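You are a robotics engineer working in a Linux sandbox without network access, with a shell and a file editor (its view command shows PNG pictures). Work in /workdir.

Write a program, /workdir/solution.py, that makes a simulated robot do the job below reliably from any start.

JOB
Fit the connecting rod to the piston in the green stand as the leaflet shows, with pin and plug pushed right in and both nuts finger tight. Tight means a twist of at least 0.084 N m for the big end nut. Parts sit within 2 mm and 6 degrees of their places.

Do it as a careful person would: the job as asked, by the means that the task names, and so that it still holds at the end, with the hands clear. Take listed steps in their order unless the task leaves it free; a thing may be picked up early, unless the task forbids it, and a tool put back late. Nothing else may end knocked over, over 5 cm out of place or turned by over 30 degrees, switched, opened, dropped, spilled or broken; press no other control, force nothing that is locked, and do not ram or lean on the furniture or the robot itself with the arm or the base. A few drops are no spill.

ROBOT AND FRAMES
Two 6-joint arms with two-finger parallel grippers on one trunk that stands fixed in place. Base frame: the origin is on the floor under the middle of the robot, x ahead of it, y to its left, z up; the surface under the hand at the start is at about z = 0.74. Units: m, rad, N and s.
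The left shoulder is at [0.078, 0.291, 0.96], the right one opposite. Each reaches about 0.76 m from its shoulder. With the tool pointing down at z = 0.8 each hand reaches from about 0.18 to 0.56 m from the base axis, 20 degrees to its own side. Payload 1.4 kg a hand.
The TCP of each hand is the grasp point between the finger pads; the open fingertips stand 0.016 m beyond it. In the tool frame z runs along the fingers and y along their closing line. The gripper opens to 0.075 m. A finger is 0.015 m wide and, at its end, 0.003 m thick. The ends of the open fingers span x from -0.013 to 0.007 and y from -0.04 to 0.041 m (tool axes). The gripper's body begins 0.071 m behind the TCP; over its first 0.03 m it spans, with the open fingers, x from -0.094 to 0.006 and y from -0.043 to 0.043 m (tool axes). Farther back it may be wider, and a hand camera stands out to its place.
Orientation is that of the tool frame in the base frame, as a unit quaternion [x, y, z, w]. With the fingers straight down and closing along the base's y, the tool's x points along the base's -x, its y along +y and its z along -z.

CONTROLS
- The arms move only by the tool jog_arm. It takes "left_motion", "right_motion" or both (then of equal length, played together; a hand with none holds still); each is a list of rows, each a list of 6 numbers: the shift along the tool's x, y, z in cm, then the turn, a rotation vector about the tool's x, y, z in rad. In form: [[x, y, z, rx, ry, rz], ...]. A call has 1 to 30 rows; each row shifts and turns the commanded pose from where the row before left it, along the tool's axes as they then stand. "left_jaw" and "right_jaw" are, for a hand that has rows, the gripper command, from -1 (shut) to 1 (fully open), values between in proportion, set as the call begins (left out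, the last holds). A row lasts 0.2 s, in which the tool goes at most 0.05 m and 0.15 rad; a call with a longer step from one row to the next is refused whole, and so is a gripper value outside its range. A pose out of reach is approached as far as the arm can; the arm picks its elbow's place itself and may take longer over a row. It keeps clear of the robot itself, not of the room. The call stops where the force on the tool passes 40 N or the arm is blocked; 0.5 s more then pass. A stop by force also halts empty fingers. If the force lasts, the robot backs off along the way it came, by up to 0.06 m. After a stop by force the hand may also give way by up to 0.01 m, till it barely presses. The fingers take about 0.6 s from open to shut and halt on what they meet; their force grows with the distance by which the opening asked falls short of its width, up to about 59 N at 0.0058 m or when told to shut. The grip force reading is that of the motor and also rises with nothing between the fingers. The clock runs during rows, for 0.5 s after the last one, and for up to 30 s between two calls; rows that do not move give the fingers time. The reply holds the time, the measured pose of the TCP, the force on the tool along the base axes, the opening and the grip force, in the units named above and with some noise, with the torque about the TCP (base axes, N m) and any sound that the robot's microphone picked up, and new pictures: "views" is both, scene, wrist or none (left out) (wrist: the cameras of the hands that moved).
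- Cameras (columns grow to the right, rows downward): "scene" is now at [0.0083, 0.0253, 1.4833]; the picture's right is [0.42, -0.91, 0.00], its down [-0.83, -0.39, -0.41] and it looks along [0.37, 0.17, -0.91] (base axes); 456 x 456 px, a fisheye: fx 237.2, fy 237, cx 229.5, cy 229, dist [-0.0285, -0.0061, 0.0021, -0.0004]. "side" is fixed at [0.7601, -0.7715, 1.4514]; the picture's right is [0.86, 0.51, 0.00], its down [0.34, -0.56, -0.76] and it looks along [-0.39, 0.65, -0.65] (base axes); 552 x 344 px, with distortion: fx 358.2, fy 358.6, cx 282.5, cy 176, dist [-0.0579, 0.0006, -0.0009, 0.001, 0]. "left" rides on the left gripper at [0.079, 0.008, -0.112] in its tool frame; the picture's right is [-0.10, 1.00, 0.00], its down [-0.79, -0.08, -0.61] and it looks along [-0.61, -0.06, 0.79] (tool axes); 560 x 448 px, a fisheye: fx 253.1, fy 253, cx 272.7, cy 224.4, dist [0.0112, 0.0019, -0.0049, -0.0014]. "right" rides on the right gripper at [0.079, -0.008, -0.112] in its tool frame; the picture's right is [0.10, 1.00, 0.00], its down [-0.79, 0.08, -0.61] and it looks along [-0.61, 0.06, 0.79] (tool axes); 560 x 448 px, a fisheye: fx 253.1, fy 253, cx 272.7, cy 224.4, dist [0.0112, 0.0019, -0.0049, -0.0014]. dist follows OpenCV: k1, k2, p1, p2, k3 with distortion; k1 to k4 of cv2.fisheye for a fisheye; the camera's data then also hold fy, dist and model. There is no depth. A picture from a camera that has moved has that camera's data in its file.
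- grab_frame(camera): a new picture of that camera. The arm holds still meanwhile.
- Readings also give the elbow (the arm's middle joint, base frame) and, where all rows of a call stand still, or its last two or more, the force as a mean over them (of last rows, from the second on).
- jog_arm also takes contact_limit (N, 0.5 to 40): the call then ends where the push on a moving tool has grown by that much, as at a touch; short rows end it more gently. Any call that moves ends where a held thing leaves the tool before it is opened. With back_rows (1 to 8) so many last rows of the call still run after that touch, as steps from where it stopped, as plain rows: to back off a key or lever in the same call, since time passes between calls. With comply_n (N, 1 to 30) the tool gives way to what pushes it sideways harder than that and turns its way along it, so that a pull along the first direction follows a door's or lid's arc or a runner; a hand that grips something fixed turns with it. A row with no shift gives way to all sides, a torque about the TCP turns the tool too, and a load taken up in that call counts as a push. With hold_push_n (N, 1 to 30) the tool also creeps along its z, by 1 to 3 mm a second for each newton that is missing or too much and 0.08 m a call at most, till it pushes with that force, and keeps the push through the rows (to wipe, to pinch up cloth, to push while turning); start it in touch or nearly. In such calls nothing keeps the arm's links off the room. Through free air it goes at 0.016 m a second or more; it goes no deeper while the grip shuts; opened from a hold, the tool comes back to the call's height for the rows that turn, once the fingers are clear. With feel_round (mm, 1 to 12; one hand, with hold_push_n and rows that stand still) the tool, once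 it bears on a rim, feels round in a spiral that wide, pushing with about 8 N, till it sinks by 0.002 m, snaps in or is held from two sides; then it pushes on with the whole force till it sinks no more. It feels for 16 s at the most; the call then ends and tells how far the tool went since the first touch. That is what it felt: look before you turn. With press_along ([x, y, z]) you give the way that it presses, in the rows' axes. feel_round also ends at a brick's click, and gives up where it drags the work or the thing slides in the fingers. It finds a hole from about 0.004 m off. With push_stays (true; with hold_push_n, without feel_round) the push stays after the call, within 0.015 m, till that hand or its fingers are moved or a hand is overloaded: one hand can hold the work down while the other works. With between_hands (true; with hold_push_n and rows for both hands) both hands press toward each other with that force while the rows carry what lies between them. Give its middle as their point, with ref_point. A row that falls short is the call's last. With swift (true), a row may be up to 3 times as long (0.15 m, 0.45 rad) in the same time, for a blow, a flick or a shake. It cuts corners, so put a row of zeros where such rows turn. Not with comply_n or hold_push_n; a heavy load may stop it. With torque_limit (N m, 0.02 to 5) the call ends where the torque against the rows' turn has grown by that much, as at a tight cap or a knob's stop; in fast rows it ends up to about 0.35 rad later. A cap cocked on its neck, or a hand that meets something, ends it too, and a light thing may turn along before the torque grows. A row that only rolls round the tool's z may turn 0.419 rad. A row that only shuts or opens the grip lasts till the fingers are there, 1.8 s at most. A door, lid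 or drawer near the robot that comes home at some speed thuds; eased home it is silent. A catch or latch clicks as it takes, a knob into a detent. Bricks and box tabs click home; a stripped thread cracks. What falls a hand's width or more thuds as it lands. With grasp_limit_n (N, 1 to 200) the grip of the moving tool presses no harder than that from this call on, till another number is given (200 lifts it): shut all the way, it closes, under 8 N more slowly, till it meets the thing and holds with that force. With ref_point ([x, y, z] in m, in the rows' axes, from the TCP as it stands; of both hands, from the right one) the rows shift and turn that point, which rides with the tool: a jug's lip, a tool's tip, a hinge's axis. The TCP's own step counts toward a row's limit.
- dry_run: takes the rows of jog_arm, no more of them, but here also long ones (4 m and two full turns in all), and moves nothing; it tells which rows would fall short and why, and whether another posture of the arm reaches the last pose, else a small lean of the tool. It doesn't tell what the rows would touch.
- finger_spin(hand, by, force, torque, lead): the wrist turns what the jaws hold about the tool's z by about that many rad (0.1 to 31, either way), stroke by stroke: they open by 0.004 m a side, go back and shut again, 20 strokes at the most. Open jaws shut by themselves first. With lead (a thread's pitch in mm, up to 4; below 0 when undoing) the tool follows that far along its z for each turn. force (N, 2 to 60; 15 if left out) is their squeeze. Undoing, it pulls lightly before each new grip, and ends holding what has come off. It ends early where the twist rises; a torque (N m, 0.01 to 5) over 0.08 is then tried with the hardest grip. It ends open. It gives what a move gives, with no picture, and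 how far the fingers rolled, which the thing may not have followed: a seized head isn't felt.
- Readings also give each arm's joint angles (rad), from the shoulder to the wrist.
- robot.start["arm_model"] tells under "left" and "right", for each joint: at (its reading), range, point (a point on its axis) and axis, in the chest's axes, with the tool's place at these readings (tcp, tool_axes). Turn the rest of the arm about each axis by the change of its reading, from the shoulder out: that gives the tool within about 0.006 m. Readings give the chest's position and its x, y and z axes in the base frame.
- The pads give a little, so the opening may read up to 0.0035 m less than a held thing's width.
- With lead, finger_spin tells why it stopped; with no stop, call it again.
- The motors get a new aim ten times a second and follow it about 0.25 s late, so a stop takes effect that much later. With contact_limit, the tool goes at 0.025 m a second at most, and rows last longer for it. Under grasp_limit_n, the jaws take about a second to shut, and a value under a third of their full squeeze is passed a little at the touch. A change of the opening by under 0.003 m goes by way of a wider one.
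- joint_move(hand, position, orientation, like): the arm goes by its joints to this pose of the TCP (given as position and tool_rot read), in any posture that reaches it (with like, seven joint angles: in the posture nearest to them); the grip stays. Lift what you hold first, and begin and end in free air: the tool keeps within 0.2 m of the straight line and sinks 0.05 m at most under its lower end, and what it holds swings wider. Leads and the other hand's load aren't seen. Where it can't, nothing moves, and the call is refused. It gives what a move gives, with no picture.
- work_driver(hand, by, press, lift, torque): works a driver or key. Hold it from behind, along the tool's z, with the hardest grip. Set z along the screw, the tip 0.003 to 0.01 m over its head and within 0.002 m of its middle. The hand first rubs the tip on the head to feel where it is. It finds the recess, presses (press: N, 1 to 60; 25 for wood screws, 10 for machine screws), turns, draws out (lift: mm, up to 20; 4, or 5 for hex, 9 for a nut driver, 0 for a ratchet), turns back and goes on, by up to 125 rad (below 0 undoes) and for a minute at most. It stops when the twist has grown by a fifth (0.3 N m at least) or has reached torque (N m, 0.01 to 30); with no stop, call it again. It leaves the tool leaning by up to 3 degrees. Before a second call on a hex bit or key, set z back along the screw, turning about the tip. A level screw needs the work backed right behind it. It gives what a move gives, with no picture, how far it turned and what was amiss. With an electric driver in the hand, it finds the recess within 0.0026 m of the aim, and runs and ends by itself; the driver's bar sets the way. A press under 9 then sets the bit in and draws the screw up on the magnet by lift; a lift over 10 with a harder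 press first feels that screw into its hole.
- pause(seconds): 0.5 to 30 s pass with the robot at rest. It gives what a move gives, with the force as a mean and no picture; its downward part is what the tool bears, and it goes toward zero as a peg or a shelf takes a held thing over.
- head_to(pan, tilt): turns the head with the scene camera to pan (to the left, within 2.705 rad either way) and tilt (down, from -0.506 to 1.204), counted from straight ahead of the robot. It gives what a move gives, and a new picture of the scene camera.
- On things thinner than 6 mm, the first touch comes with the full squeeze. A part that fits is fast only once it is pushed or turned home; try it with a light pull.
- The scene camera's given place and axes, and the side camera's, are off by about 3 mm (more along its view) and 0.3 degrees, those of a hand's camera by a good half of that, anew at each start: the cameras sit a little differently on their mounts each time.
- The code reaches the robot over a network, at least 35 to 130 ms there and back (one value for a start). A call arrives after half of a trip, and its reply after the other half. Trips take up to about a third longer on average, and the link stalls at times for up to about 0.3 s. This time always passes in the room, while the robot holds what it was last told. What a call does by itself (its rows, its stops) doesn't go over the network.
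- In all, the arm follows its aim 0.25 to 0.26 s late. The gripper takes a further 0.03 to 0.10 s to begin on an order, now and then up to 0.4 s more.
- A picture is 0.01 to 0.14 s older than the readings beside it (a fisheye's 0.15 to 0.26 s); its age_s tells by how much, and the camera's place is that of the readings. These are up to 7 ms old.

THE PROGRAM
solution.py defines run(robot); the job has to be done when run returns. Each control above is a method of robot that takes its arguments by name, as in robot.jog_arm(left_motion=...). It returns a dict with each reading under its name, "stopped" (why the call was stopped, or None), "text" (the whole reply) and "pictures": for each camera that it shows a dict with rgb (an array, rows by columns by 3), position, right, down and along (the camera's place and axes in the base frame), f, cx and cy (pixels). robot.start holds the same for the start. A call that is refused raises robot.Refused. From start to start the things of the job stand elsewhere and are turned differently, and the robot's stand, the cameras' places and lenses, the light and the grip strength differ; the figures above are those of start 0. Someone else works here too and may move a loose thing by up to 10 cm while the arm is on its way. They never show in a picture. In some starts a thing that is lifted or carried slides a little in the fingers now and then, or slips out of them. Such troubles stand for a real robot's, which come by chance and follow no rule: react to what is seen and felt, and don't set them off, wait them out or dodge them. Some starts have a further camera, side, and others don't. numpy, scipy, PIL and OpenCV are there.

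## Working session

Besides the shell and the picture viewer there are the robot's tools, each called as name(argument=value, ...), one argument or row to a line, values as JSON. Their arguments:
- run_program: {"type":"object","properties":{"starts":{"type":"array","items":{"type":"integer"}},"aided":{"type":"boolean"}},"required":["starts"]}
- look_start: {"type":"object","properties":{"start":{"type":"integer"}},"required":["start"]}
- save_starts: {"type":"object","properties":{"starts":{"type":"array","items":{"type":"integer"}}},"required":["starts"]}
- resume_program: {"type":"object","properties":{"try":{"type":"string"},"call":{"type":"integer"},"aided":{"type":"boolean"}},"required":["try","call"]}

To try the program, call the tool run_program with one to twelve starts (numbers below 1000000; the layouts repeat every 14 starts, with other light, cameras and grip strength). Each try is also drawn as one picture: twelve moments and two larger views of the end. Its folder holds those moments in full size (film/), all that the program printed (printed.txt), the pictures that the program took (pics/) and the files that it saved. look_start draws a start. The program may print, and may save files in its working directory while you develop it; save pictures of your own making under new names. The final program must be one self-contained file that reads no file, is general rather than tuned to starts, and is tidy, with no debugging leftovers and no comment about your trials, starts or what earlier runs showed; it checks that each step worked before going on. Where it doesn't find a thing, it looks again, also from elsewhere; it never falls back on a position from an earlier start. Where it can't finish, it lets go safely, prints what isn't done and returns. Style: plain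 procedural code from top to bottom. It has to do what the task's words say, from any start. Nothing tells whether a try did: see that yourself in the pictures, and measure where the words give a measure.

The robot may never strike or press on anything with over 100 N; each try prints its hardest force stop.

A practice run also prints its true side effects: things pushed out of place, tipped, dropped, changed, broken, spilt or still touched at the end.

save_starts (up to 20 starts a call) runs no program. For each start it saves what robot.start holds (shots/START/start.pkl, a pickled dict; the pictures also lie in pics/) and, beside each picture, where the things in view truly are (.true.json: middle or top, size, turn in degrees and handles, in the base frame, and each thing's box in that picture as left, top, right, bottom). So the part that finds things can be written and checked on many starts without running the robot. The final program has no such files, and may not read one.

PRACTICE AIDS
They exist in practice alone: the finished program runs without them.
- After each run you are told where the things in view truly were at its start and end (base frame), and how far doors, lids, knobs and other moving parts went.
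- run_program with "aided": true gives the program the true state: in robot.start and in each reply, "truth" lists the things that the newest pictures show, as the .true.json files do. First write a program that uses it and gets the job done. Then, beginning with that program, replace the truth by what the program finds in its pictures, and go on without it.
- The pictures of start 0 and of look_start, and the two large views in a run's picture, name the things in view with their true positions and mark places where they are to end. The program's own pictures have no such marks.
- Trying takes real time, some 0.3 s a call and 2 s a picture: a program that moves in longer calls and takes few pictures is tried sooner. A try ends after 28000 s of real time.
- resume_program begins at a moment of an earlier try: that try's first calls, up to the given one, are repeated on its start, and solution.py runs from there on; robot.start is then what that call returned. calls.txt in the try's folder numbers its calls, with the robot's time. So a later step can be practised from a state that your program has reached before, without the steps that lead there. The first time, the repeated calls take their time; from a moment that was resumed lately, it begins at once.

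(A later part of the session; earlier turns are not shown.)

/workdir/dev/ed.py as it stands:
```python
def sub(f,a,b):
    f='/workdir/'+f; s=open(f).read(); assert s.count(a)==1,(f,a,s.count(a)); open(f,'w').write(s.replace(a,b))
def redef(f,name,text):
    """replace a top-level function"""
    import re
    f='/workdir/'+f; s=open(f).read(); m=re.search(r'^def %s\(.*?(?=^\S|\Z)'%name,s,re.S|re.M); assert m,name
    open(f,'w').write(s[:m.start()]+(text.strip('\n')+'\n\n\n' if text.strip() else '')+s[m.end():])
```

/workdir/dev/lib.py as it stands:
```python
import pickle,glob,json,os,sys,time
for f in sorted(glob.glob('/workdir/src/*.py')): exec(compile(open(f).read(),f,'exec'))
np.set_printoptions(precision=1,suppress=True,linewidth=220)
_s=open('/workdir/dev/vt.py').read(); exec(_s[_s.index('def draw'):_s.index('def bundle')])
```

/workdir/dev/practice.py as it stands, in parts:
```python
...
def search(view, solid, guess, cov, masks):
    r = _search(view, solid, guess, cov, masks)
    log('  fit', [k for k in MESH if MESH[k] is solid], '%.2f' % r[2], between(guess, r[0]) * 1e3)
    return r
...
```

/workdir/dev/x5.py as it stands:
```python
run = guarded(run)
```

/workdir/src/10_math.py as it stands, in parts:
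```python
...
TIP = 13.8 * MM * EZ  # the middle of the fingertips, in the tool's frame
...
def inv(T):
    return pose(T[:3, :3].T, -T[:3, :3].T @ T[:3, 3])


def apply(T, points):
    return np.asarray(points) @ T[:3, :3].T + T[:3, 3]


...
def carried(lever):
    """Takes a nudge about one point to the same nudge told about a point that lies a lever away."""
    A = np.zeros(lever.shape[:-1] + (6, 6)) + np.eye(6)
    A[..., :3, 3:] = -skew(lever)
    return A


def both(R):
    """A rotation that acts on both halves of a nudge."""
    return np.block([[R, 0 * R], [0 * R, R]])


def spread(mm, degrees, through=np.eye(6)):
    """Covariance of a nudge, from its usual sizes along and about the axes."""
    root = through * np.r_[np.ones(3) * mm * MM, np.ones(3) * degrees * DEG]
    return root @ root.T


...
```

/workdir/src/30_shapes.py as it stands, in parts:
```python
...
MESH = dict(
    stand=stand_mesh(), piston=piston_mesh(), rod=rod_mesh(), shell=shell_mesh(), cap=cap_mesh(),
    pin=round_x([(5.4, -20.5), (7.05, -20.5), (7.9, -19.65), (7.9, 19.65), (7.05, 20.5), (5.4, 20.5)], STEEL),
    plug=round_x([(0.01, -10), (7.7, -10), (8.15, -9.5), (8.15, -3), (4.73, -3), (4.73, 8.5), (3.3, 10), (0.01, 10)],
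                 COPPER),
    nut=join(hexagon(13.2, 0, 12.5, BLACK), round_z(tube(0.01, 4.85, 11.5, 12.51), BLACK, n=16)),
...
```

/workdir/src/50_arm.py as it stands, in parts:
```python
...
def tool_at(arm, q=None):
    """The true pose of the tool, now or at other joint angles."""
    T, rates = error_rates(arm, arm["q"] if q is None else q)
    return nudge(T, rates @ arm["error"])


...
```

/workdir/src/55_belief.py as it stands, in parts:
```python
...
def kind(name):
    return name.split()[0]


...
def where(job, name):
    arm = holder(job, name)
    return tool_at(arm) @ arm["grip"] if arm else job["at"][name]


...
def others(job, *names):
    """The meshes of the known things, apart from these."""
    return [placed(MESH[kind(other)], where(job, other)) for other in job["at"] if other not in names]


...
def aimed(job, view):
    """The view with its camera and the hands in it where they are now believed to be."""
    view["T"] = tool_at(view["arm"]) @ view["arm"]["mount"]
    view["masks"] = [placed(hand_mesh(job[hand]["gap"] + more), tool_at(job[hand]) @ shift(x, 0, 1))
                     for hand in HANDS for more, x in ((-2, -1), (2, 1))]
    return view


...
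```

```bash
cd /workdir; cat > /tmp/e.py <<'EOF'
exec(open('dev/ed.py').read())
redef('src/55_belief.py','sight_held','''
def sight_held(job, view, mm, degrees):
    """Fit the held thing in its own hand's picture, to learn how it sits or has slid.

    It may have moved by about so many mm and degrees in its own axes, turning about the fingertips."""
    arm = aimed(job, view)["arm"]
    name = arm["holds"]
    degrees, least = (0.2, 0.28) if name == "pin" else (degrees, 0.4)  # the pin is too faint to tell its slant
    guess = where(job, name)
    axes = carried(guess[:3, 3] - apply(tool_at(arm), TIP)) @ both(guess[:3, :3])
    found, _, score = search(view, MESH[kind(name)], guess, spread(mm, degrees, axes), others(job, name))
    if score >= least:
        arm["grip"] = inv(tool_at(arm)) @ found
    return score >= least
''')
EOF
python3 /tmp/e.py; dev/build.sh dev/practice.py dev/x5.py; cat src/10_math.py | sed -n 1,103p; (time python3 dev/mock.py 0) 2>&1 | tail -8
```

```text
2082 solution.py
import itertools

import cv2
import numpy as np
from scipy.spatial.transform import Rotation

HANDS = ("left", "right")
MM = 0.001
DEG = np.pi / 180
BENCH = 0.74
EX, EY, EZ = np.eye(3)
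TIP = 13.8 * MM * EZ  # the middle of the fingertips, in the tool's frame
CORNER = np.array([-6.5, 0, 15.5]) * MM  # their corner that leads when the tool leans
STEEL, COPPER, GREEN, BLACK, CREAM, UNSEEN = range(6)


# ---------------------------------------------------------------- poses

def unit(v):
    v = np.asarray(v, float)
    return v / (np.linalg.norm(v, axis=-1, keepdims=True) + 1e-12)


def norm(v):
    return np.linalg.norm(v, axis=-1)


def skew(v):
    return np.cross(np.eye(3), np.asarray(v, float)[..., None, :])


def rot(vector):
    angle, K = norm(vector)[..., None, None], skew(unit(vector))
    return np.eye(3) + np.sin(angle) * K + (1 - np.cos(angle)) * K @ K


def rotvec(R):
    return Rotation.from_matrix(R).as_rotvec()


def pose(R=np.eye(3), p=(0, 0, 0)):
    T = np.zeros(np.broadcast_shapes(np.shape(R)[:-2], np.shape(p)[:-1]) + (4, 4))
    T[..., :3, :3], T[..., :3, 3], T[..., 3, 3] = R, p, 1
    return T


def shift(x=0.0, y=0.0, z=0.0):
    """A shift given in mm."""
    return pose(p=np.array([x, y, z]) * MM)


def turn(vector, about=np.zeros(3)):
    R = rot(vector)
    return pose(R, about - R @ about)


def inv(T):
    return pose(T[:3, :3].T, -T[:3, :3].T @ T[:3, 3])


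def apply(T, points):
    return np.asarray(points) @ T[:3, :3].T + T[:3, 3]


def square(M):
    """The rotation nearest to M."""
    u, _, vt = np.linalg.svd(M)
    return u @ vt


def nudge(T, d):
    """T shifted by d[:3] and turned by d[3:] about its own origin, both in base axes."""
    return pose(rot(d[..., 3:]) @ T[..., :3, :3], T[..., :3, 3] + d[..., :3])


def between(A, B):
    """The d for which nudge(A, d) is B."""
    return np.r_[B[:3, 3] - A[:3, 3], rotvec(B[:3, :3] @ A[:3, :3].T)]


def carried(lever):
    """Takes a nudge about one point to the same nudge told about a point that lies a lever away."""
    A = np.zeros(lever.shape[:-1] + (6, 6)) + np.eye(6)
    A[..., :3, 3:] = -skew(lever)
    return A


def both(R):
    """A rotation that acts on both halves of a nudge."""
    return np.block([[R, 0 * R], [0 * R, R]])


def spread(mm, degrees, through=np.eye(6)):
    """Covariance of a nudge, from its usual sizes along and about the axes."""
    root = through * np.r_[np.ones(3) * mm * MM, np.ones(3) * degrees * DEG]
    return root @ root.T


def tool_axes(heading, lean, roll=0.0):
    """Fingers that lean from straight down toward a heading; the camera trails below them."""
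    return rot(EZ * heading) @ rot(-EY * lean) @ np.diag([-1.0, 1, -1]) @ rot(EZ * roll)


0 5s 162 365.6 ['rod right 1.7*', 'rod left 0.4', 'pin right 0.6', 'plug right 0.4', 'shell left 0.4', 'cap left 0.9', 'nut 1 right 0.7', 'nut 2 right 0.6']

real	0m5.093s
user	0m5.072s
sys	0m0.133s
```

run_program(
  starts=[112,113,114,115,116,118,119,121,122,123,124,125],
  aided=true,
)

```text
start 112: the program ran to its end; ended at 1223 s after 538 calls; force stops 0; side effects: none; picture: runs/040_start112/film.png
truly, at the start (base frame, m): connecting rod middle [0.432, 0.104, 0.749], turned -76.0 degrees; gudgeon pin middle [0.45, -0.119, 0.758], turned -76.0 degrees; pin plug middle [0.462, -0.163, 0.758], turned -76.0 degrees; bearing shell middle [0.437, -0.025, 0.75], turned 27.0 degrees; rod cap middle [0.402, 0.307, 0.752], turned -13.0 degrees; big end nut middle [0.645, -0.196, 0.746], turned 20.0 degrees; big end nut middle [0.617, -0.313, 0.746], turned 2.0 degrees; pin block middle [0.462, -0.167, 0.747], turned -76.0 degrees; engine piston middle [0.57, 0.0, 0.781], turned -90.0 degrees
truly, at the end (base frame, m): connecting rod middle [0.571, 0.0, 0.852], turned 90.0 degrees; gudgeon pin middle [0.571, 0.0, 0.786], turned -90.0 degrees; pin plug middle [0.551, 0.0, 0.786], turned -90.0 degrees; bearing shell middle [0.57, 0.0, 0.881], turned 90.0 degrees; rod cap middle [0.57, 0.0, 0.903], turned -89.0 degrees; big end nut middle [0.57, -0.026, 0.921], turned -28.0 degrees; big end nut middle [0.57, 0.026, 0.921], turned -22.0 degrees
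All parts are fitted.

start 113: the program ran to its end; ended at 1315 s after 580 calls; force stops 0; side effects: none; picture: runs/040_start113/film.png
truly, at the start (base frame, m): connecting rod middle [0.581, 0.2, 0.749], turned -121.0 degrees; gudgeon pin middle [0.436, -0.129, 0.758], turned -91.0 degrees; pin plug middle [0.437, -0.174, 0.758], turned -91.0 degrees; bearing shell middle [0.626, 0.074, 0.75], turned 19.0 degrees; rod cap middle [0.429, -0.03, 0.752], turned 163.0 degrees; big end nut middle [0.684, -0.016, 0.746], turned 102.0 degrees; big end nut middle [0.504, -0.106, 0.746], turned -47.0 degrees; pin block middle [0.435, -0.179, 0.747], turned -91.0 degrees; engine piston middle [0.57, 0.0, 0.781], turned -90.0 degrees
truly, at the end (base frame, m): connecting rod middle [0.57, 0.0, 0.852], turned 90.0 degrees; gudgeon pin middle [0.571, 0.0, 0.786], turned -90.0 degrees; pin plug middle [0.551, 0.0, 0.786], turned -91.0 degrees; bearing shell middle [0.57, 0.0, 0.881], turned 90.0 degrees; rod cap middle [0.571, 0.0, 0.903], turned 91.0 degrees; big end nut middle [0.57, -0.026, 0.921], turned 31.0 degrees; big end nut middle [0.57, 0.026, 0.921], turned -86.0 degrees
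All parts are fitted.

start 114: the program ran to its end; ended at 1292 s after 561 calls; force stops 0; side effects: none; picture: runs/040_start114/film.png
truly, at the start (base frame, m): connecting rod middle [0.411, 0.254, 0.749], turned -76.0 degrees; gudgeon pin middle [0.365, -0.002, 0.758], turned -65.0 degrees; pin plug middle [0.385, -0.043, 0.758], turned -65.0 degrees; bearing shell middle [0.309, 0.02, 0.75], turned -62.0 degrees; rod cap middle [0.493, 0.14, 0.752], turned 133.0 degrees; big end nut middle [0.551, -0.01, 0.746], turned -55.0 degrees; big end nut middle [0.621, -0.073, 0.746], turned 149.0 degrees; pin block middle [0.386, -0.047, 0.747], turned -65.0 degrees; engine piston middle [0.57, 0.1, 0.781], turned -90.0 degrees
truly, at the end (base frame, m): connecting rod middle [0.57, 0.1, 0.852], turned 90.0 degrees; gudgeon pin middle [0.571, 0.1, 0.786], turned -90.0 degrees; pin plug middle [0.551, 0.1, 0.786], turned -90.0 degrees; bearing shell middle [0.57, 0.1, 0.881], turned -90.0 degrees; rod cap middle [0.57, 0.1, 0.903], turned 91.0 degrees; big end nut middle [0.57, 0.126, 0.921], turned -73.0 degrees; big end nut middle [0.57, 0.074, 0.921], turned 163.0 degrees
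All parts are fitted.

start 115: the program ran to its end; ended at 1184 s after 532 calls; force stops 0; side effects: none; picture: runs/040_start115/film.png
truly, at the start (base frame, m): connecting rod middle [0.7, -0.204, 0.749], turned -167.0 degrees; gudgeon pin middle [0.424, -0.385, 0.758], turned -151.0 degrees; pin plug middle [0.385, -0.408, 0.758], turned -151.0 degrees; bearing shell middle [0.489, -0.236, 0.75], turned 116.0 degrees; rod cap middle [0.523, -0.075, 0.752], turned -8.0 degrees; big end nut middle [0.576, -0.457, 0.746], turned -133.0 degrees; big end nut middle [0.505, -0.475, 0.746], turned 134.0 degrees; pin block middle [0.381, -0.409, 0.747], turned -151.0 degrees; engine piston middle [0.544, -0.332, 0.781], turned -135.0 degrees; leaflet middle [0.482, -0.719, 0.873], turned -131.0 degrees
truly, at the end (base frame, m): connecting rod middle [0.545, -0.333, 0.852], turned 45.0 degrees; gudgeon pin middle [0.545, -0.333, 0.786], turned -136.0 degrees; pin plug middle [0.531, -0.319, 0.786], turned -136.0 degrees; bearing shell middle [0.545, -0.332, 0.881], turned 45.0 degrees; rod cap middle [0.545, -0.333, 0.903], turned -135.0 degrees; big end nut middle [0.563, -0.314, 0.921], turned -176.0 degrees; big end nut middle [0.527, -0.351, 0.921], turned 56.0 degrees; pin block middle [0.381, -0.409, 0.747], turned -151.0 degrees; leaflet middle [0.482, -0.719, 0.873], turned -131.0 degrees; engine piston middle [0.545, -0.333, 0.781], turned -135.0 degrees
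All parts are fitted.

start 116: the program ran to its end; ended at 1565 s after 712 calls; force stops 0; side effects: none; picture: runs/040_start116/film.png
truly, at the start (base frame, m): connecting rod middle [0.368, 0.232, 0.749], turned -36.0 degrees; gudgeon pin middle [0.422, 0.086, 0.758], turned -33.0 degrees; pin plug middle [0.461, 0.062, 0.758], turned -33.0 degrees; bearing shell middle [0.482, 0.218, 0.75], turned 19.0 degrees; rod cap middle [0.573, 0.408, 0.752], turned -13.0 degrees; big end nut middle [0.719, 0.219, 0.746], turned 84.0 degrees; big end nut middle [0.683, 0.078, 0.746], turned -76.0 degrees; engine piston middle [0.545, 0.262, 0.781], turned -45.0 degrees; pin block middle [0.464, 0.059, 0.747], turned -33.0 degrees
truly, at the end (base frame, m): connecting rod middle [0.545, 0.262, 0.852], turned 135.0 degrees; gudgeon pin middle [0.545, 0.262, 0.786], turned -45.0 degrees; pin plug middle [0.531, 0.248, 0.786], turned 135.0 degrees; bearing shell middle [0.545, 0.262, 0.881], turned 135.0 degrees; rod cap middle [0.544, 0.262, 0.903], turned -44.0 degrees; big end nut middle [0.563, 0.244, 0.921], turned -3.0 degrees; big end nut middle [0.526, 0.28, 0.921], turned -119.0 degrees
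Trying again: the cap slipped out of the fingers.
All parts are fitted.

start 118: the program ran to its end; ended at 1278 s after 587 calls; force stops 0; side effects: none; picture: runs/040_start118/film.png
truly, at the start (base frame, m): connecting rod middle [0.565, 0.215, 0.749], turned -83.0 degrees; gudgeon pin middle [0.475, -0.112, 0.758], turned -64.0 degrees; pin plug middle [0.496, -0.152, 0.758], turned -64.0 degrees; bearing shell middle [0.515, -0.25, 0.75], turned 51.0 degrees; rod cap middle [0.469, 0.036, 0.752], turned 44.0 degrees; big end nut middle [0.58, -0.169, 0.746], turned -106.0 degrees; big end nut middle [0.629, -0.317, 0.746], turned 149.0 degrees; engine piston middle [0.57, 0.0, 0.781], turned -90.0 degrees; pin block middle [0.497, -0.156, 0.747], turned -64.0 degrees
truly, at the end (base frame, m): connecting rod middle [0.57, 0.0, 0.852], turned 90.0 degrees; gudgeon pin middle [0.571, 0.0, 0.786], turned -90.0 degrees; pin plug middle [0.551, 0.0, 0.786], turned -90.0 degrees; bearing shell middle [0.57, 0.0, 0.881], turned 90.0 degrees; rod cap middle [0.571, 0.0, 0.903], turned 91.0 degrees; big end nut middle [0.571, 0.026, 0.921], turned -140.0 degrees; big end nut middle [0.57, -0.026, 0.921], turned 31.0 degrees
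Trying again: the nut 2 slipped out of the fingers.
All parts are fitted.

start 119: the program ran to its end; ended at 1366 s after 615 calls; force stops 0; side effects: none; picture: runs/040_start119/film.png
truly, at the start (base frame, m): connecting rod middle [0.487, 0.26, 0.749], turned -97.0 degrees; gudgeon pin middle [0.457, -0.018, 0.758], turned -60.0 degrees; pin plug middle [0.481, -0.056, 0.758], turned -60.0 degrees; bearing shell middle [0.523, 0.087, 0.75], turned 61.0 degrees; rod cap middle [0.437, 0.156, 0.752], turned -84.0 degrees; big end nut middle [0.608, 0.025, 0.746], turned 167.0 degrees; big end nut middle [0.669, -0.094, 0.746], turned 72.0 degrees; engine piston middle [0.62, 0.15, 0.781], turned -90.0 degrees; pin block middle [0.482, -0.061, 0.747], turned -60.0 degrees
truly, at the end (base frame, m): connecting rod middle [0.62, 0.15, 0.852], turned 90.0 degrees; gudgeon pin middle [0.62, 0.15, 0.786], turned -90.0 degrees; pin plug middle [0.601, 0.15, 0.786], turned -90.0 degrees; bearing shell middle [0.619, 0.15, 0.881], turned 90.0 degrees; rod cap middle [0.619, 0.15, 0.903], turned -90.0 degrees; big end nut middle [0.608, 0.025, 0.746], turned 167.0 degrees; big end nut middle [0.901, 0.32, 0.747], turned -27.0 degrees
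Trying again: the nut 1 was not found.
Trying again: the nut 1 was not found.
Trying again: the nut 1 was not found.
Stopped: the nut 1 would not go home. Not fitted: nut 1, nut 2.

start 121: the program ran to its end; ended at 1302 s after 563 calls; force stops 0; side effects: none; picture: runs/040_start121/film.png
truly, at the start (base frame, m): connecting rod middle [0.668, 0.229, 0.749], turned -100.0 degrees; gudgeon pin middle [0.347, -0.01, 0.758], turned -74.0 degrees; pin plug middle [0.361, -0.053, 0.758], turned -74.0 degrees; bearing shell middle [0.484, -0.006, 0.75], turned -88.0 degrees; rod cap middle [0.454, 0.188, 0.752], turned -21.0 degrees; big end nut middle [0.523, -0.089, 0.746], turned -86.0 degrees; big end nut middle [0.521, -0.161, 0.746], turned -56.0 degrees; pin block middle [0.361, -0.058, 0.747], turned -74.0 degrees; engine piston middle [0.57, 0.1, 0.781], turned -90.0 degrees
truly, at the end (base frame, m): connecting rod middle [0.57, 0.1, 0.852], turned 90.0 degrees; gudgeon pin middle [0.571, 0.1, 0.786], turned -91.0 degrees; pin plug middle [0.551, 0.1, 0.786], turned -92.0 degrees; bearing shell middle [0.57, 0.1, 0.881], turned -90.0 degrees; rod cap middle [0.57, 0.1, 0.903], turned -89.0 degrees; big end nut middle [0.57, 0.126, 0.921], turned -76.0 degrees; big end nut middle [0.57, 0.074, 0.921], turned -95.0 degrees
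All parts are fitted.

start 122: the program ran to its end; ended at 1808 s after 880 calls; force stops 0; side effects: none; picture: runs/040_start122/film.png
truly, at the start (base frame, m): connecting rod middle [0.459, 0.091, 0.749], turned -107.0 degrees; gudgeon pin middle [0.407, -0.115, 0.758], turned -79.0 degrees; pin plug middle [0.418, -0.159, 0.758], turned -79.0 degrees; bearing shell middle [0.539, -0.11, 0.75], turned -47.0 degrees; rod cap middle [0.54, 0.319, 0.752], turned -155.0 degrees; big end nut middle [0.62, -0.187, 0.746], turned 132.0 degrees; big end nut middle [0.556, -0.237, 0.746], turned -108.0 degrees; pin block middle [0.417, -0.163, 0.747], turned -79.0 degrees; engine piston middle [0.62, -0.05, 0.781], turned -90.0 degrees
truly, at the end (base frame, m): connecting rod middle [0.62, -0.05, 0.852], turned 90.0 degrees; gudgeon pin middle [0.621, -0.05, 0.786], turned -90.0 degrees; pin plug middle [0.601, -0.05, 0.786], turned -91.0 degrees; bearing shell middle [0.62, -0.05, 0.881], turned -90.0 degrees; rod cap middle [0.621, -0.05, 0.903], turned 90.0 degrees; big end nut middle [0.62, -0.076, 0.921], turned 89.0 degrees; big end nut middle [0.62, -0.024, 0.921], turned -147.0 degrees
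Trying again: the pin slipped out of the fingers.
All parts are fitted.

start 123: the program ran to its end; ended at 1446 s after 658 calls; force stops 1, the hardest at 40 N; side effects: none; picture: runs/040_start123/film.png
truly, at the start (base frame, m): connecting rod middle [0.543, 0.168, 0.749], turned -82.0 degrees; gudgeon pin middle [0.41, -0.054, 0.758], turned -70.0 degrees; pin plug middle [0.427, -0.095, 0.758], turned -70.0 degrees; bearing shell middle [0.55, -0.166, 0.75], turned 14.0 degrees; rod cap middle [0.689, 0.225, 0.752], turned 160.0 degrees; big end nut middle [0.638, -0.143, 0.746], turned 31.0 degrees; big end nut middle [0.517, -0.16, 0.746], turned 56.0 degrees
truly, at the end (base frame, m): connecting rod middle [0.57, 0.0, 0.852], turned 90.0 degrees; gudgeon pin middle [0.571, 0.0, 0.786], turned -90.0 degrees; pin plug middle [0.551, 0.0, 0.786], turned -90.0 degrees; bearing shell middle [0.57, 0.0, 0.881], turned 90.0 degrees; rod cap middle [0.57, -0.001, 0.903], turned 90.0 degrees; big end nut middle [0.57, -0.026, 0.921], turned -29.0 degrees; big end nut middle [0.57, 0.026, 0.921], turned 37.0 degrees
All parts are fitted.

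start 124: the program ran to its end; ended at 1201 s after 524 calls; force stops 0; side effects: none; picture: runs/040_start124/film.png
truly, at the start (base frame, m): connecting rod middle [0.551, 0.184, 0.749], turned -114.0 degrees; gudgeon pin middle [0.533, -0.217, 0.758], turned -107.0 degrees; pin plug middle [0.521, -0.261, 0.758], turned -107.0 degrees; bearing shell middle [0.415, -0.068, 0.75], turned -116.0 degrees; rod cap middle [0.404, 0.123, 0.752], turned 48.0 degrees; big end nut middle [0.56, -0.156, 0.746], turned 80.0 degrees; big end nut middle [0.598, -0.167, 0.746], turned 117.0 degrees; pin block middle [0.519, -0.265, 0.747], turned -107.0 degrees
truly, at the end (base frame, m): connecting rod middle [0.57, 0.0, 0.852], turned 90.0 degrees; gudgeon pin middle [0.571, 0.0, 0.786], turned -90.0 degrees; pin plug middle [0.551, 0.0, 0.786], turned -90.0 degrees; bearing shell middle [0.571, 0.0, 0.881], turned -90.0 degrees; rod cap middle [0.571, 0.0, 0.903], turned 91.0 degrees; big end nut middle [0.57, 0.026, 0.921], turned 102.0 degrees; big end nut middle [0.57, -0.026, 0.921], turned 92.0 degrees
All parts are fitted.

start 125: the program ran to its end; ended at 1378 s after 611 calls; force stops 0; side effects: none; picture: runs/040_start125/film.png
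truly, at the start (base frame, m): connecting rod middle [0.623, 0.21, 0.749], turned -65.0 degrees; gudgeon pin middle [0.445, -0.099, 0.758], turned -122.0 degrees; pin plug middle [0.422, -0.138, 0.758], turned -122.0 degrees; bearing shell middle [0.625, -0.162, 0.75], turned -13.0 degrees; rod cap middle [0.4, 0.241, 0.752], turned 17.0 degrees; big end nut middle [0.516, -0.149, 0.746], turned -162.0 degrees; big end nut middle [0.523, -0.211, 0.746], turned -138.0 degrees; engine piston middle [0.57, 0.0, 0.781], turned -90.0 degrees; pin block middle [0.418, -0.141, 0.747], turned -122.0 degrees
truly, at the end (base frame, m): connecting rod middle [0.57, 0.0, 0.852], turned 90.0 degrees; gudgeon pin middle [0.571, 0.0, 0.786], turned -90.0 degrees; pin plug middle [0.551, 0.0, 0.786], turned -90.0 degrees; bearing shell middle [0.57, -0.001, 0.881], turned -90.0 degrees; rod cap middle [0.571, 0.0, 0.903], turned 91.0 degrees; big end nut middle [0.57, -0.026, 0.921], turned 150.0 degrees; big end nut middle [0.57, 0.026, 0.921], turned -140.0 degrees
All parts are fitted.
```

```bash
cd /workdir; cp -r src old/src_040; cd runs/040_start119; sed -n '/CHECKPOINT capdone/,$p' log.txt | cut -c1-220 | head -70
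```

```text
[309 570s 839s] CHECKPOINT capdone
[312 583s 852s] recognise nut 1 1 0.79364175
[312 583s 852s]   fit ['nut'] 0.72 [ 0.3  0.  -0.1 -0.8 -0.2 16.9]
[312 583s 856s] plan nut 1 right 2.4 [-0.7 -0.4  0.6  0.5] []
[315 591s 865s]   fit ['nut'] 0.70 [-0.9  0.5  0.1 -0.3 -0.3  1.3]
[316 594s 867s]   trim True 0 [0.3 0.3 0.6]
[317 595s 868s]   trim True 0 [0.3 0.1 0.9]
[318 597s 870s]   shut 12.200000000000001 [-1.   0.1 -0.3]
[319 600s 873s] grasp nut 1 right 12.200000000000001 [1.  0.  0.3 0.  0.  0. ]
[329 626s 900s] recognise nut 1 1 0.7924724
[329 626s 900s]   fit ['nut'] 0.68 [ 0.2 -0.3 -0.6 -0.5  0.4 -3. ]
[329 626s 900s] plan nut 1 left 0.5 None 0.5401239679744273
[331 630s 905s]   fit ['nut'] 0.70 [-0.3  1.6  0.2  1.4 -0.5 -5.3]
[334 634s 910s]   fit ['nut'] 0.79 [ 0.2 -0.3 -0.1  0.5 -0.4 -6.7]
[336 637s 912s]   trim True 1 [ 0.3 -0.5  0. ]
[337 638s 913s]   trim True 0 [ 0.3 -0.6 -0.1]
[338 640s 915s]   shut 12.200000000000001 [-0.4 -0.6  0.5]
[339 643s 919s] grasp nut 1 left 12.200000000000001 [ 0.4  0.  -0.5  0.   0.   0. ]
[340 643s 920s]   fit ['nut'] 0.66 [-0.1 -0.1  0.  -1.2 -8.2 -0.5]
[340 643s 920s] CHECKPOINT nut 1
[343 649s 928s]   fit ['stand'] 0.69 [ 0.2 -1.7  0.2 -2.3 -0.9 -1.8]
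[343 649s 928s]   fit ['nut'] 0.63 [-0.4  0.1 -1.3 -9.6 -7.4  0.3]
[345 651s 933s]   fit ['stand'] 0.70 [ 0.1  0.6  0.   1.4 -0.5  0.6]
[345 651s 933s]   fit ['nut'] 0.29 [ 0.   0.   0.   0.7  0.2 -0.6]
[345 651s 933s] near [ 1.8  1.3 24.5] [-0.1 -0.6  0.1] lag [-1.  -1.2 -7.4  9.1  1.1 -1.8]
[347 653s 935s]   trim True 2 [ 0.1  0.3 -0.1]
[348 654s 938s] enter 0 0 [ 0.7 -0.  10.9]
[349 656s 940s]   work 0.5 0 [ 0.4 -0.2  1.2]
[350 657s 943s]   work 1.5 0 [0.7 0.2 1.4]
[351 659s 946s]   work 2.5 0 [ 0.6 -0.   1.9]
[352 662s 952s]   work 2 1 [ 0.7 -0.2  1.7]
[354 664s 957s]   fit ['stand'] 0.68 [ 0.2 -0.5  0.  -0.3 -0.9  0.3]
[354 664s 957s]   fit ['nut'] 0.61 [ -0.1   0.   -1.7  -8.4 -18.8  -3.1]
[358 668s 962s]   trim True 4 [ 0.  -0.8  0.3]
[359 670s 964s] enter 2 0 [ 3.1 -0.5 18.2]
[360 672s 967s]   work 0.5 0 [ 5.8 -2.4  8.3]
[361 673s 970s]   work 1.5 0 [ 5.9 -2.7  8.3]
[362 675s 972s]   work 2.5 0 [ 6.3 -2.9  8.8]
[363 678s 978s]   work 2 1 [ 0.5 -9.9 -1.4]
[366 683s 983s] strokes left 120 62 0.1252842133931334
[366 683s 983s] strokes left 120 68 0.3708220713233585
[366 683s 983s] strokes left 60 50 0.7160898400026621
[366 683s 983s] strokes left 60 56 0.8983976197535049
[366 683s 983s] strokes left 60 62 0.9557408004325058
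[366 683s 983s] strokes left 60 68 0.9109468404101768
[369 687s 988s]   fit ['stand'] 0.73 [ 0.7  0.3  0.5 -0.3 -1.3  0.2]
[370 692s 995s] NOTE jog_arm None heard: thud, thud
[371 692s 997s]   fit ['stand'] 0.66 [-1.1 -1.1 -0.1  0.3  1.5 -0.9]
[371 692s 997s]   fit ['nut'] 0.21 [ -0.1  -0.2   1.   -1.5  -0.1 -72.3]
[371 692s 997s]   fit ['nut'] 0.31 [  -1.6    1.     0.3   -2.4   -2.6 -352.1]
[371 692s 997s] in_work nut 1 False [ 0.  -0.   8.2] [-0.  0.  0.] [([0.608, 0.025, 0.746], 167.0, 0), ([0.901, 0.32, 0.747], -27.0, 90)]
[371 692s 997s]   trim True 0 [ 0.5 -0.8  1.5]
[372 698s 1008s]   stroke [6.8] [-0.8  3.8  4.7 -5.2  1.   6.7]
[374 704s 1016s]   back [ 0.5 -0.1  0.9 -1.8  3.  -8.6] [-0.4  0.1 -0.6]
[375 704s 1018s]   fit ['stand'] 0.66 [-0.8  0.  -0.1  0.7  1.3  0.3]
[375 704s 1018s]   fit ['nut'] 0.23 [  0.1  -0.2   0.5  -3.1   0.8 408.5]
[375 704s 1018s]   fit ['nut'] 0.24 [  -4.1    3.3    0.7    7.     1.9 -648.1]
[375 704s 1018s] in_work nut 1 False [ 0.  -0.   7.8] [-0.  0.  0.] [([0.608, 0.025, 0.746], 167.0, 0), ([0.901, 0.32, 0.747], -27.0, 90)]
[375 704s 1018s]   trim True 0 [ 1.  -0.1  1. ]
[376 707s 1022s]   stroke [6.8] [-0.   0.   3.4  2.3 -5.5  1.5]
[378 710s 1026s]   back [ 0.5  0.1 -1.5  1.2 -1.6  5.4] [-0.8  0.   0.4]
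[379 710s 1027s]   fit ['stand'] 0.66 [-0.5  1.  -0.4  1.1  1.4  1.3]
[379 710s 1027s]   fit ['nut'] 0.23 [  0.9  -0.1  -1.5  -4.3   2.1 242.5]
[379 710s 1027s]   fit ['nut'] 0.35 [  -3.6    0.8    7.3    1.6    1.2 -633.2]
[379 710s 1027s] in_work nut 1 False [ 0.  -0.   7.8] [-0. -0.  0.] [([0.608, 0.025, 0.746], 167.0, 0), ([0.901, 0.32, 0.747], -27.0, 90)]
[382 719s 1037s] recognise nut 1 1 0
[385 726s 1045s] survey block 2 1 [479.6 -55.1 740. ]
[385 726s 1045s] survey nut 1 2 0 [605.8  38.7 746.5]
[385 726s 1045s] survey nut 2 0 0 [606.5  32.8 740. ]
[387 732s 1051s]   fit ['block'] 0.91 [-0.3 -0.5  1.8 11.6  6.4  2.4]
```

```bash
cd /workdir; grep -h -B12 -A8 "NOTE" runs/040_start123/log.txt | cut -c1-250 | head -120; cat dev/tr.py dev/lg.sh
```

```text
[313 591s 804s]   fit ['stand'] 0.76 [-0.8 -0.3 -0.1  0.4  0.9 -0.6]
[313 591s 804s]   fit ['rod'] 0.69 [-1.   0.2  0.2  1.1 -0.5  2.3]
[313 591s 804s]   fit ['shell'] 0.91 [ 0.1  0.  -0.  -0.2  0.5  1. ]
[313 591s 804s] near [-1.5  1.8 18.7] [0.2 0.5 0.1] lag [  0.7  -0.5 -12.3  -6.    0.8   3.2]
[315 594s 807s]   trim True 2 [-0.5 -0.4 -1.3]
[316 595s 810s] enter 0 0 [-0.4 -0.5  6.2]
[320 601s 819s]   fit ['stand'] 0.77 [ 1.  -1.   0.9 -3.4 -2.9 -0.3]
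[320 601s 819s]   fit ['rod'] 0.71 [-0.9  0.2  0.1 -0.1  0.1  1. ]
[320 601s 819s]   fit ['shell'] 0.85 [  0.    0.1   0.1   9.1   7.1 -12.9]
[320 601s 819s] in_work shell True [0.2 0.  0.2] [ 0.5  0.4 -0.8] [([0.57, 0.0, 0.881], 89.0, 0)]
[320 601s 819s] CHECKPOINT shellin
[320 601s 819s] CHECKPOINT shelldone
[321 603s 821s] NOTE jog_arm stopped in row 4 (left hand): the force on the tool passed its limit at 40 N (the readings are from after the stop); the commanded pose is now the measured one stopped in row 4 (left hand): the force on the tool passed it
[324 610s 829s] recognise cap 1 0.6935357
[324 610s 829s]   fit ['cap'] 0.61 [ 0.  -0.1 -0.  -1.7 -0.9 -0.5]
[324 610s 829s]   fit ['cap'] 0.61 [ 0.  -0.1 -0.  -2.2 -0.9 -0.7]
[324 610s 831s] plan cap left 2.4 [-0.7  0.4  0.6  0.4] []
[327 618s 839s]   fit ['cap'] 0.73 [ 0.2  1.3  0.9 -0.1  0.1 -2. ]
[331 625s 845s]   trim True 3 [-0.7 -0.2  0.2]
[332 626s 846s]   trim True 0 [ 0.2 -0.1  1.2]
[333 628s 848s]   shut 18.9 [-0.9  0.2 -0.8]
import pickle,glob,sys
d,word,a,b=sys.argv[1],sys.argv[2].split(','),int(sys.argv[3]),int(sys.argv[4]); last=None
for f in sorted(glob.glob(f'runs/{d}/p[01]*.pkl')):
    n=int(f[-8:-4])
    if a<=n<=b:
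        P=pickle.load(open(f,'rb')); v=[(t['centre'],t['yaw'],t['tilt']) for t in P['truth'] or [] if any(w in t['name'] for w in word)]
        if v!=last and v: print(n,v); last=v
#!/bin/bash
# lg.sh DIR FROM TO : compact log
sed -n "/$2/,/$3/p" /workdir/runs/$1/log.txt | grep -v "fit \[\|mount\|trim True\|  back\|survey\|recognise\|CHECKPOINT [a-z 12]*in$\|^  \|^$" | cut -d' ' -f1,4- | sed -E 's/lag \[.*//; s/([0-9]\.[0-9])[0-9]+/\1/g; s/  +/ /g; s/ 0\. 0\. 0\. \]/]/' | cut -c1-${W:-120} | awk '{printf "%s%s", $0, (/ work | shut | stroke / ? " ;" : "\n")}' | sed -E 's/\[[0-9]* (work|stroke)//g'
```

```bash
cd /workdir; cat dev/pv.py; ls runs/040_start119/p03[3-7]*; awk '$1>=340 && $1<=370' runs/040_start119/trace.txt; python3 dev/tr.py 040_start119 nut 338 372
```

```text
# usage: pv.py dir n [n...] [names=a,b] [zoom=name] [raw=1]: overlays of beliefs
exec(open('/workdir/dev/lib.py').read())
log=print
o=dict(a.split('=') for a in sys.argv if '=' in a); A=[a for a in sys.argv[1:] if '=' not in a]
ims=[]; size=tuple(map(int,o.get('size','600x500').split('x')))
for n in A:
    if 'start' in n: d=n; continue
    P=pickle.load(open(f'runs/{d}/p{int(n):04d}.pkl','rb')); job=P['job']
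    hand=[h for h in P['pictures']][0]; pic=P['pictures'][hand]
    if hand=='scene': v=make_view(pic,stated_pose(pic))
    else:
        arm=job[hand]; v=make_view(pic,None); v['arm']=arm; aimed(job,v)
        for nm in o.get('sight','').split(','):
            if nm=='held': sight_held(job,v,spread(1.5,[2,5,2]))
            elif nm: sight(job,v,nm.replace('_',' '))
        aimed(job,v)
    names=[x.replace('_',' ') for x in o.get('names','stand').split(',')]
    box=None
    if 'zoom' in o:
        if o['zoom']=='all': box=[0,0,*v['image'].shape[1::-1]]
        else:
            z=o['zoom'].replace('_',' '); px=project(v,placed(MESH[kind(z)],where(job,z))['edge'][:,0]); m=float(o.get('m',25)); box=[*(px.min(0)-m),*(px.max(0)+m)]
    sol=[placed(MESH[kind(x)],where(job,x)) for x in names]
    if 'raw' in o: sol=[placed(MESH['nut'],shift(0,0,5000))]
    ims.append(draw(v,sol,box=box,size=size,flip=hand!='scene'))
sheet(ims,int(o.get('cols',2)))
runs/040_start119/p0331.pkl
runs/040_start119/p0334.pkl
runs/040_start119/p0340.pkl
runs/040_start119/p0343.pkl
runs/040_start119/p0345.pkl
runs/040_start119/p0354.pkl
runs/040_start119/p0369.pkl
runs/040_start119/p0371.pkl
runs/040_start119/p0375.pkl
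runs/040_start119/p0379.pkl
341 j18 l tip 5.4 23.5 222.0 | dq 308 -159 -475 631 -89 -84 | e 1 0 -4 9 -0 2 | g 12.2 26 | F -1 0 0
342 j0 l tip 5.7 24.5 222.1 | dq 2 -0 0 -1 0 -0 | e 0 0 -4 10 -0 2 | g 12.2 26 | F 1 -0 -1
344 j7 l tip 6.1 26.2 209.0 | dq -1 16 16 -19 -7 7 | e -1 -1 -7 9 1 -2 | g 12.2 27 | F -2 0 -0
346 j2 l tip 4.7 24.2 206.8 | dq -4 2 0 4 -1 -2 | e 2 27 -3 19 18 2 | g 12.2 26 | F -1 1 0
347 j2 l tip 4.9 26.1 203.8 | dq 3 4 2 -0 0 2 | e -1 26 -4 1 -15 -2 | g 12.2 26 | F 0 -1 1
348 j5 l tip 5.1 25.3 195.2 | dq 1 17 -3 -0 3 -2 | e -0 24 1 1 -3 2 | g 12.2 26 | F -2 1 0
349 j4 l tip 4.9 25.2 195.1 | dq 1 -1 3 -2 1 0 | e -0 9 21 -9 -0 -0 | g 12.2 26 | F 1 -0 3
350 j4 l tip 5.3 26.2 195.2 | dq 3 1 -2 1 2 -0 | e -1 30 31 27 1 -0 | g 12.2 26 | F -0 0 4
351 j4 l tip 4.9 24.2 195.8 | dq -3 -1 -1 1 -2 -0 | e 1 43 37 45 6 -1 | g 12.2 26 | F -2 0 5
352 j14 l tip 5.2 25.1 195.5 | dq 1 0 1 -1 3 2 | e -1 36 31 40 1 -3 | g 12.2 26 | F -3 1 6
353 j8 l tip 4.2 25.2 211.1 | dq -3 -26 -8 16 -14 -5 | e 1 1 1 -8 7 3 | g 12.2 26 | F 1 -0 0
355 j2 l tip 8.9 24.3 204.9 | dq 1 19 -2 -22 7 0 | e -0 21 -0 -15 11 -0 | g 12.2 26 | F -1 1 1
356 j2 l tip 5.7 27.7 208.4 | dq 3 -13 3 16 -6 0 | e -1 -27 -5 14 -11 -0 | g 12.2 26 | F 2 -1 -1
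357 j2 l tip 8.3 25.3 207.6 | dq 3 6 -2 -13 14 -0 | e -2 23 -1 -14 7 0 | g 12.2 26 | F -1 0 1
358 j2 l tip 6.5 23.4 205.9 | dq -3 1 1 6 -0 0 | e 1 24 -3 17 0 -0 | g 12.2 26 | F -2 0 -0
359 j5 l tip 7.3 23.9 204.3 | dq -0 5 -2 -1 1 -0 | e 0 34 -1 1 -1 0 | g 12.2 26 | F -3 1 1
360 j6 l tip 11.9 22.7 204.0 | dq -1 -1 20 -45 -0 -1 | e 2 8 21 11 2 2 | g 12.2 26 | F 2 -0 4
361 j6 l tip 11.7 22.2 204.1 | dq -1 -20 47 -51 -0 1 | e 3 -4 24 21 4 1 | g 12.2 26 | F 3 -1 4
362 j6 l tip 11.9 22.0 204.8 | dq -1 -14 34 -39 -0 -0 | e 3 20 41 50 6 2 | g 12.2 26 | F 1 -0 6
363 j14 l tip 6.2 15.0 194.5 | dq -3 -1 34 -20 38 4 | e 5 -18 28 48 -29 -2 | g 12.2 26 | F 4 -3 1
364 j2 l tip 6.0 14.1 194.8 | dq -2 -0 -1 2 -0 -1 | e 1 -2 -1 -1 0 1 | g 12.2 26 | F -1 -0 -1
365 j6 l tip 6.5 14.6 195.1 | dq -0 0 -1 -2 4 -0 | e 0 -2 -2 2 -3 0 | g 26.2 0 | F -2 0 -1
366 j7 l tip 0.8 13.9 219.9 | dq -4 -39 -36 73 -1 0 | e 1 0 -3 -5 -0 -1 | g 26.2 0 | F 2 -0 2
367 j12 l tip 5.5 26.5 212.3 | dq 25 -114 460 -654 17 32 | e -2 -3 4 -5 1 -1 | g 28.1 0 | F 0 -0 -0
368 j0 l tip 5.4 26.0 212.4 | dq -1 -0 0 0 -0 0 | e -1 -3 4 -5 2 -1 | g 28.1 0 | F -0 0 0
370 j20 l tip 1.7 28.2 187.4 | dq -252 412 -736 859 -1106 -867 | e 1 -0 -6 -3 -7 -3 | g 28.1 0 | F -1 2 0
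340 [([0.608, 0.025, 0.746], 167.0, 0), ([0.529, 0.015, 0.782], 54.0, 0)]
343 [([0.608, 0.025, 0.746], 167.0, 0), ([0.621, 0.176, 0.958], 78.0, 0)]
345 [([0.608, 0.025, 0.746], 167.0, 0), ([0.621, 0.177, 0.943], 79.0, 0)]
354 [([0.608, 0.025, 0.746], 167.0, 0), ([0.62, 0.177, 0.945], 79.0, 1)]
369 [([0.608, 0.025, 0.746], 167.0, 0), ([0.622, 0.163, 0.921], 75.0, 5)]
371 [([0.608, 0.025, 0.746], 167.0, 0), ([0.901, 0.32, 0.747], -27.0, 90)]
```

```bash
cd /workdir; python3 dev/pv.py 040_start119 340 343 345 354 369 names=nut_1,cap zoom=4 m=50 size=420x420 cols=3 2>&1 | tail -5
```

```text
Traceback (most recent call last):
  File "/workdir/dev/pv.py", line 22, in <module>
    z=o['zoom'].replace('_',' '); px=project(v,placed(MESH[kind(z)],where(job,z))['edge'][:,0]); m=float(o.get('m',25)); box=[*(px.min(0)-m),*(px.max(0)+m)]
                                                      ~~~~^^^^^^^^^
KeyError: '4'
```

```bash
cd /workdir; awk '$1>=314 && $1<=324' runs/040_start123/trace.txt; grep -n "^32[0-3]\b" runs/040_start123/calls.txt | cut -c1-900; grep NOTE runs/040_start123/log.txt; python3 dev/pv.py 040_start123 320 names=rod,stand,shell zoom=all cols=1
```

```text
314 j2 l tip -10.0 -0.5 165.5 | dq 1 2 1 -16 6 1 | e -0 33 -4 -15 8 -1 | g 38.7 26 | F 0 -0 1
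315 j2 l tip -10.7 -0.8 159.8 | dq -1 10 0 -1 0 -0 | e 0 27 -3 1 -16 0 | g 38.7 26 | F -1 1 0
316 j4 l tip -11.1 -0.7 152.9 | dq -1 13 -1 -1 1 0 | e 0 27 -2 1 -1 -0 | g 38.7 26 | F -2 1 0
317 j2 l tip -11.0 -0.5 152.6 | dq -0 1 0 -0 -0 -0 | e 0 -2 -2 0 0 0 | g 38.7 26 | F -2 1 -1
318 j6 l tip -10.9 -0.5 152.8 | dq 0 0 -2 2 1 -0 | e -0 -2 -1 -1 -1 0 | g 49.0 0 | F -2 2 -1
319 j9 l tip -10.8 -0.9 154.0 | dq -8 -50 123 -142 -25 9 | e -24 -62 -2 131 1 -38 | g 49.0 0 | F 15 -5 -10
321 j29 l tip -37.6 -26.8 180.6 | dq -75 -105 116 -89 -40 -20 | e 536 554 -750 501 720 1419 | g 61.6 0 | F -0 1 -0
322 j0 l tip -21.5 -1.9 152.6 | dq 56 64 -31 26 27 30 | e 1 -19 2 -1 -1 -0 | g 49.5 0 | F 1 -1 0
323 j27 l tip 104.5 217.3 52.9 | dq 543 537 -731 484 701 1421 | e -2 0 -18 14 13 -2 | g 75.0 0 | F 4 -1 -0
320:320 600.8 s grab_frame
321:321 602.9 s jog_arm
322:322 603.8 s joint_move
323:323 609.9 s jog_arm
[321 603s 821s] NOTE jog_arm stopped in row 4 (left hand): the force on the tool passed its limit at 40 N (the readings are from after the stop); the commanded pose is now the measured one stopped in row 4 (left hand): the force on the tool passed its limit at 40 N (the readings are from after the stop); the commanded pose is now the measured one
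```

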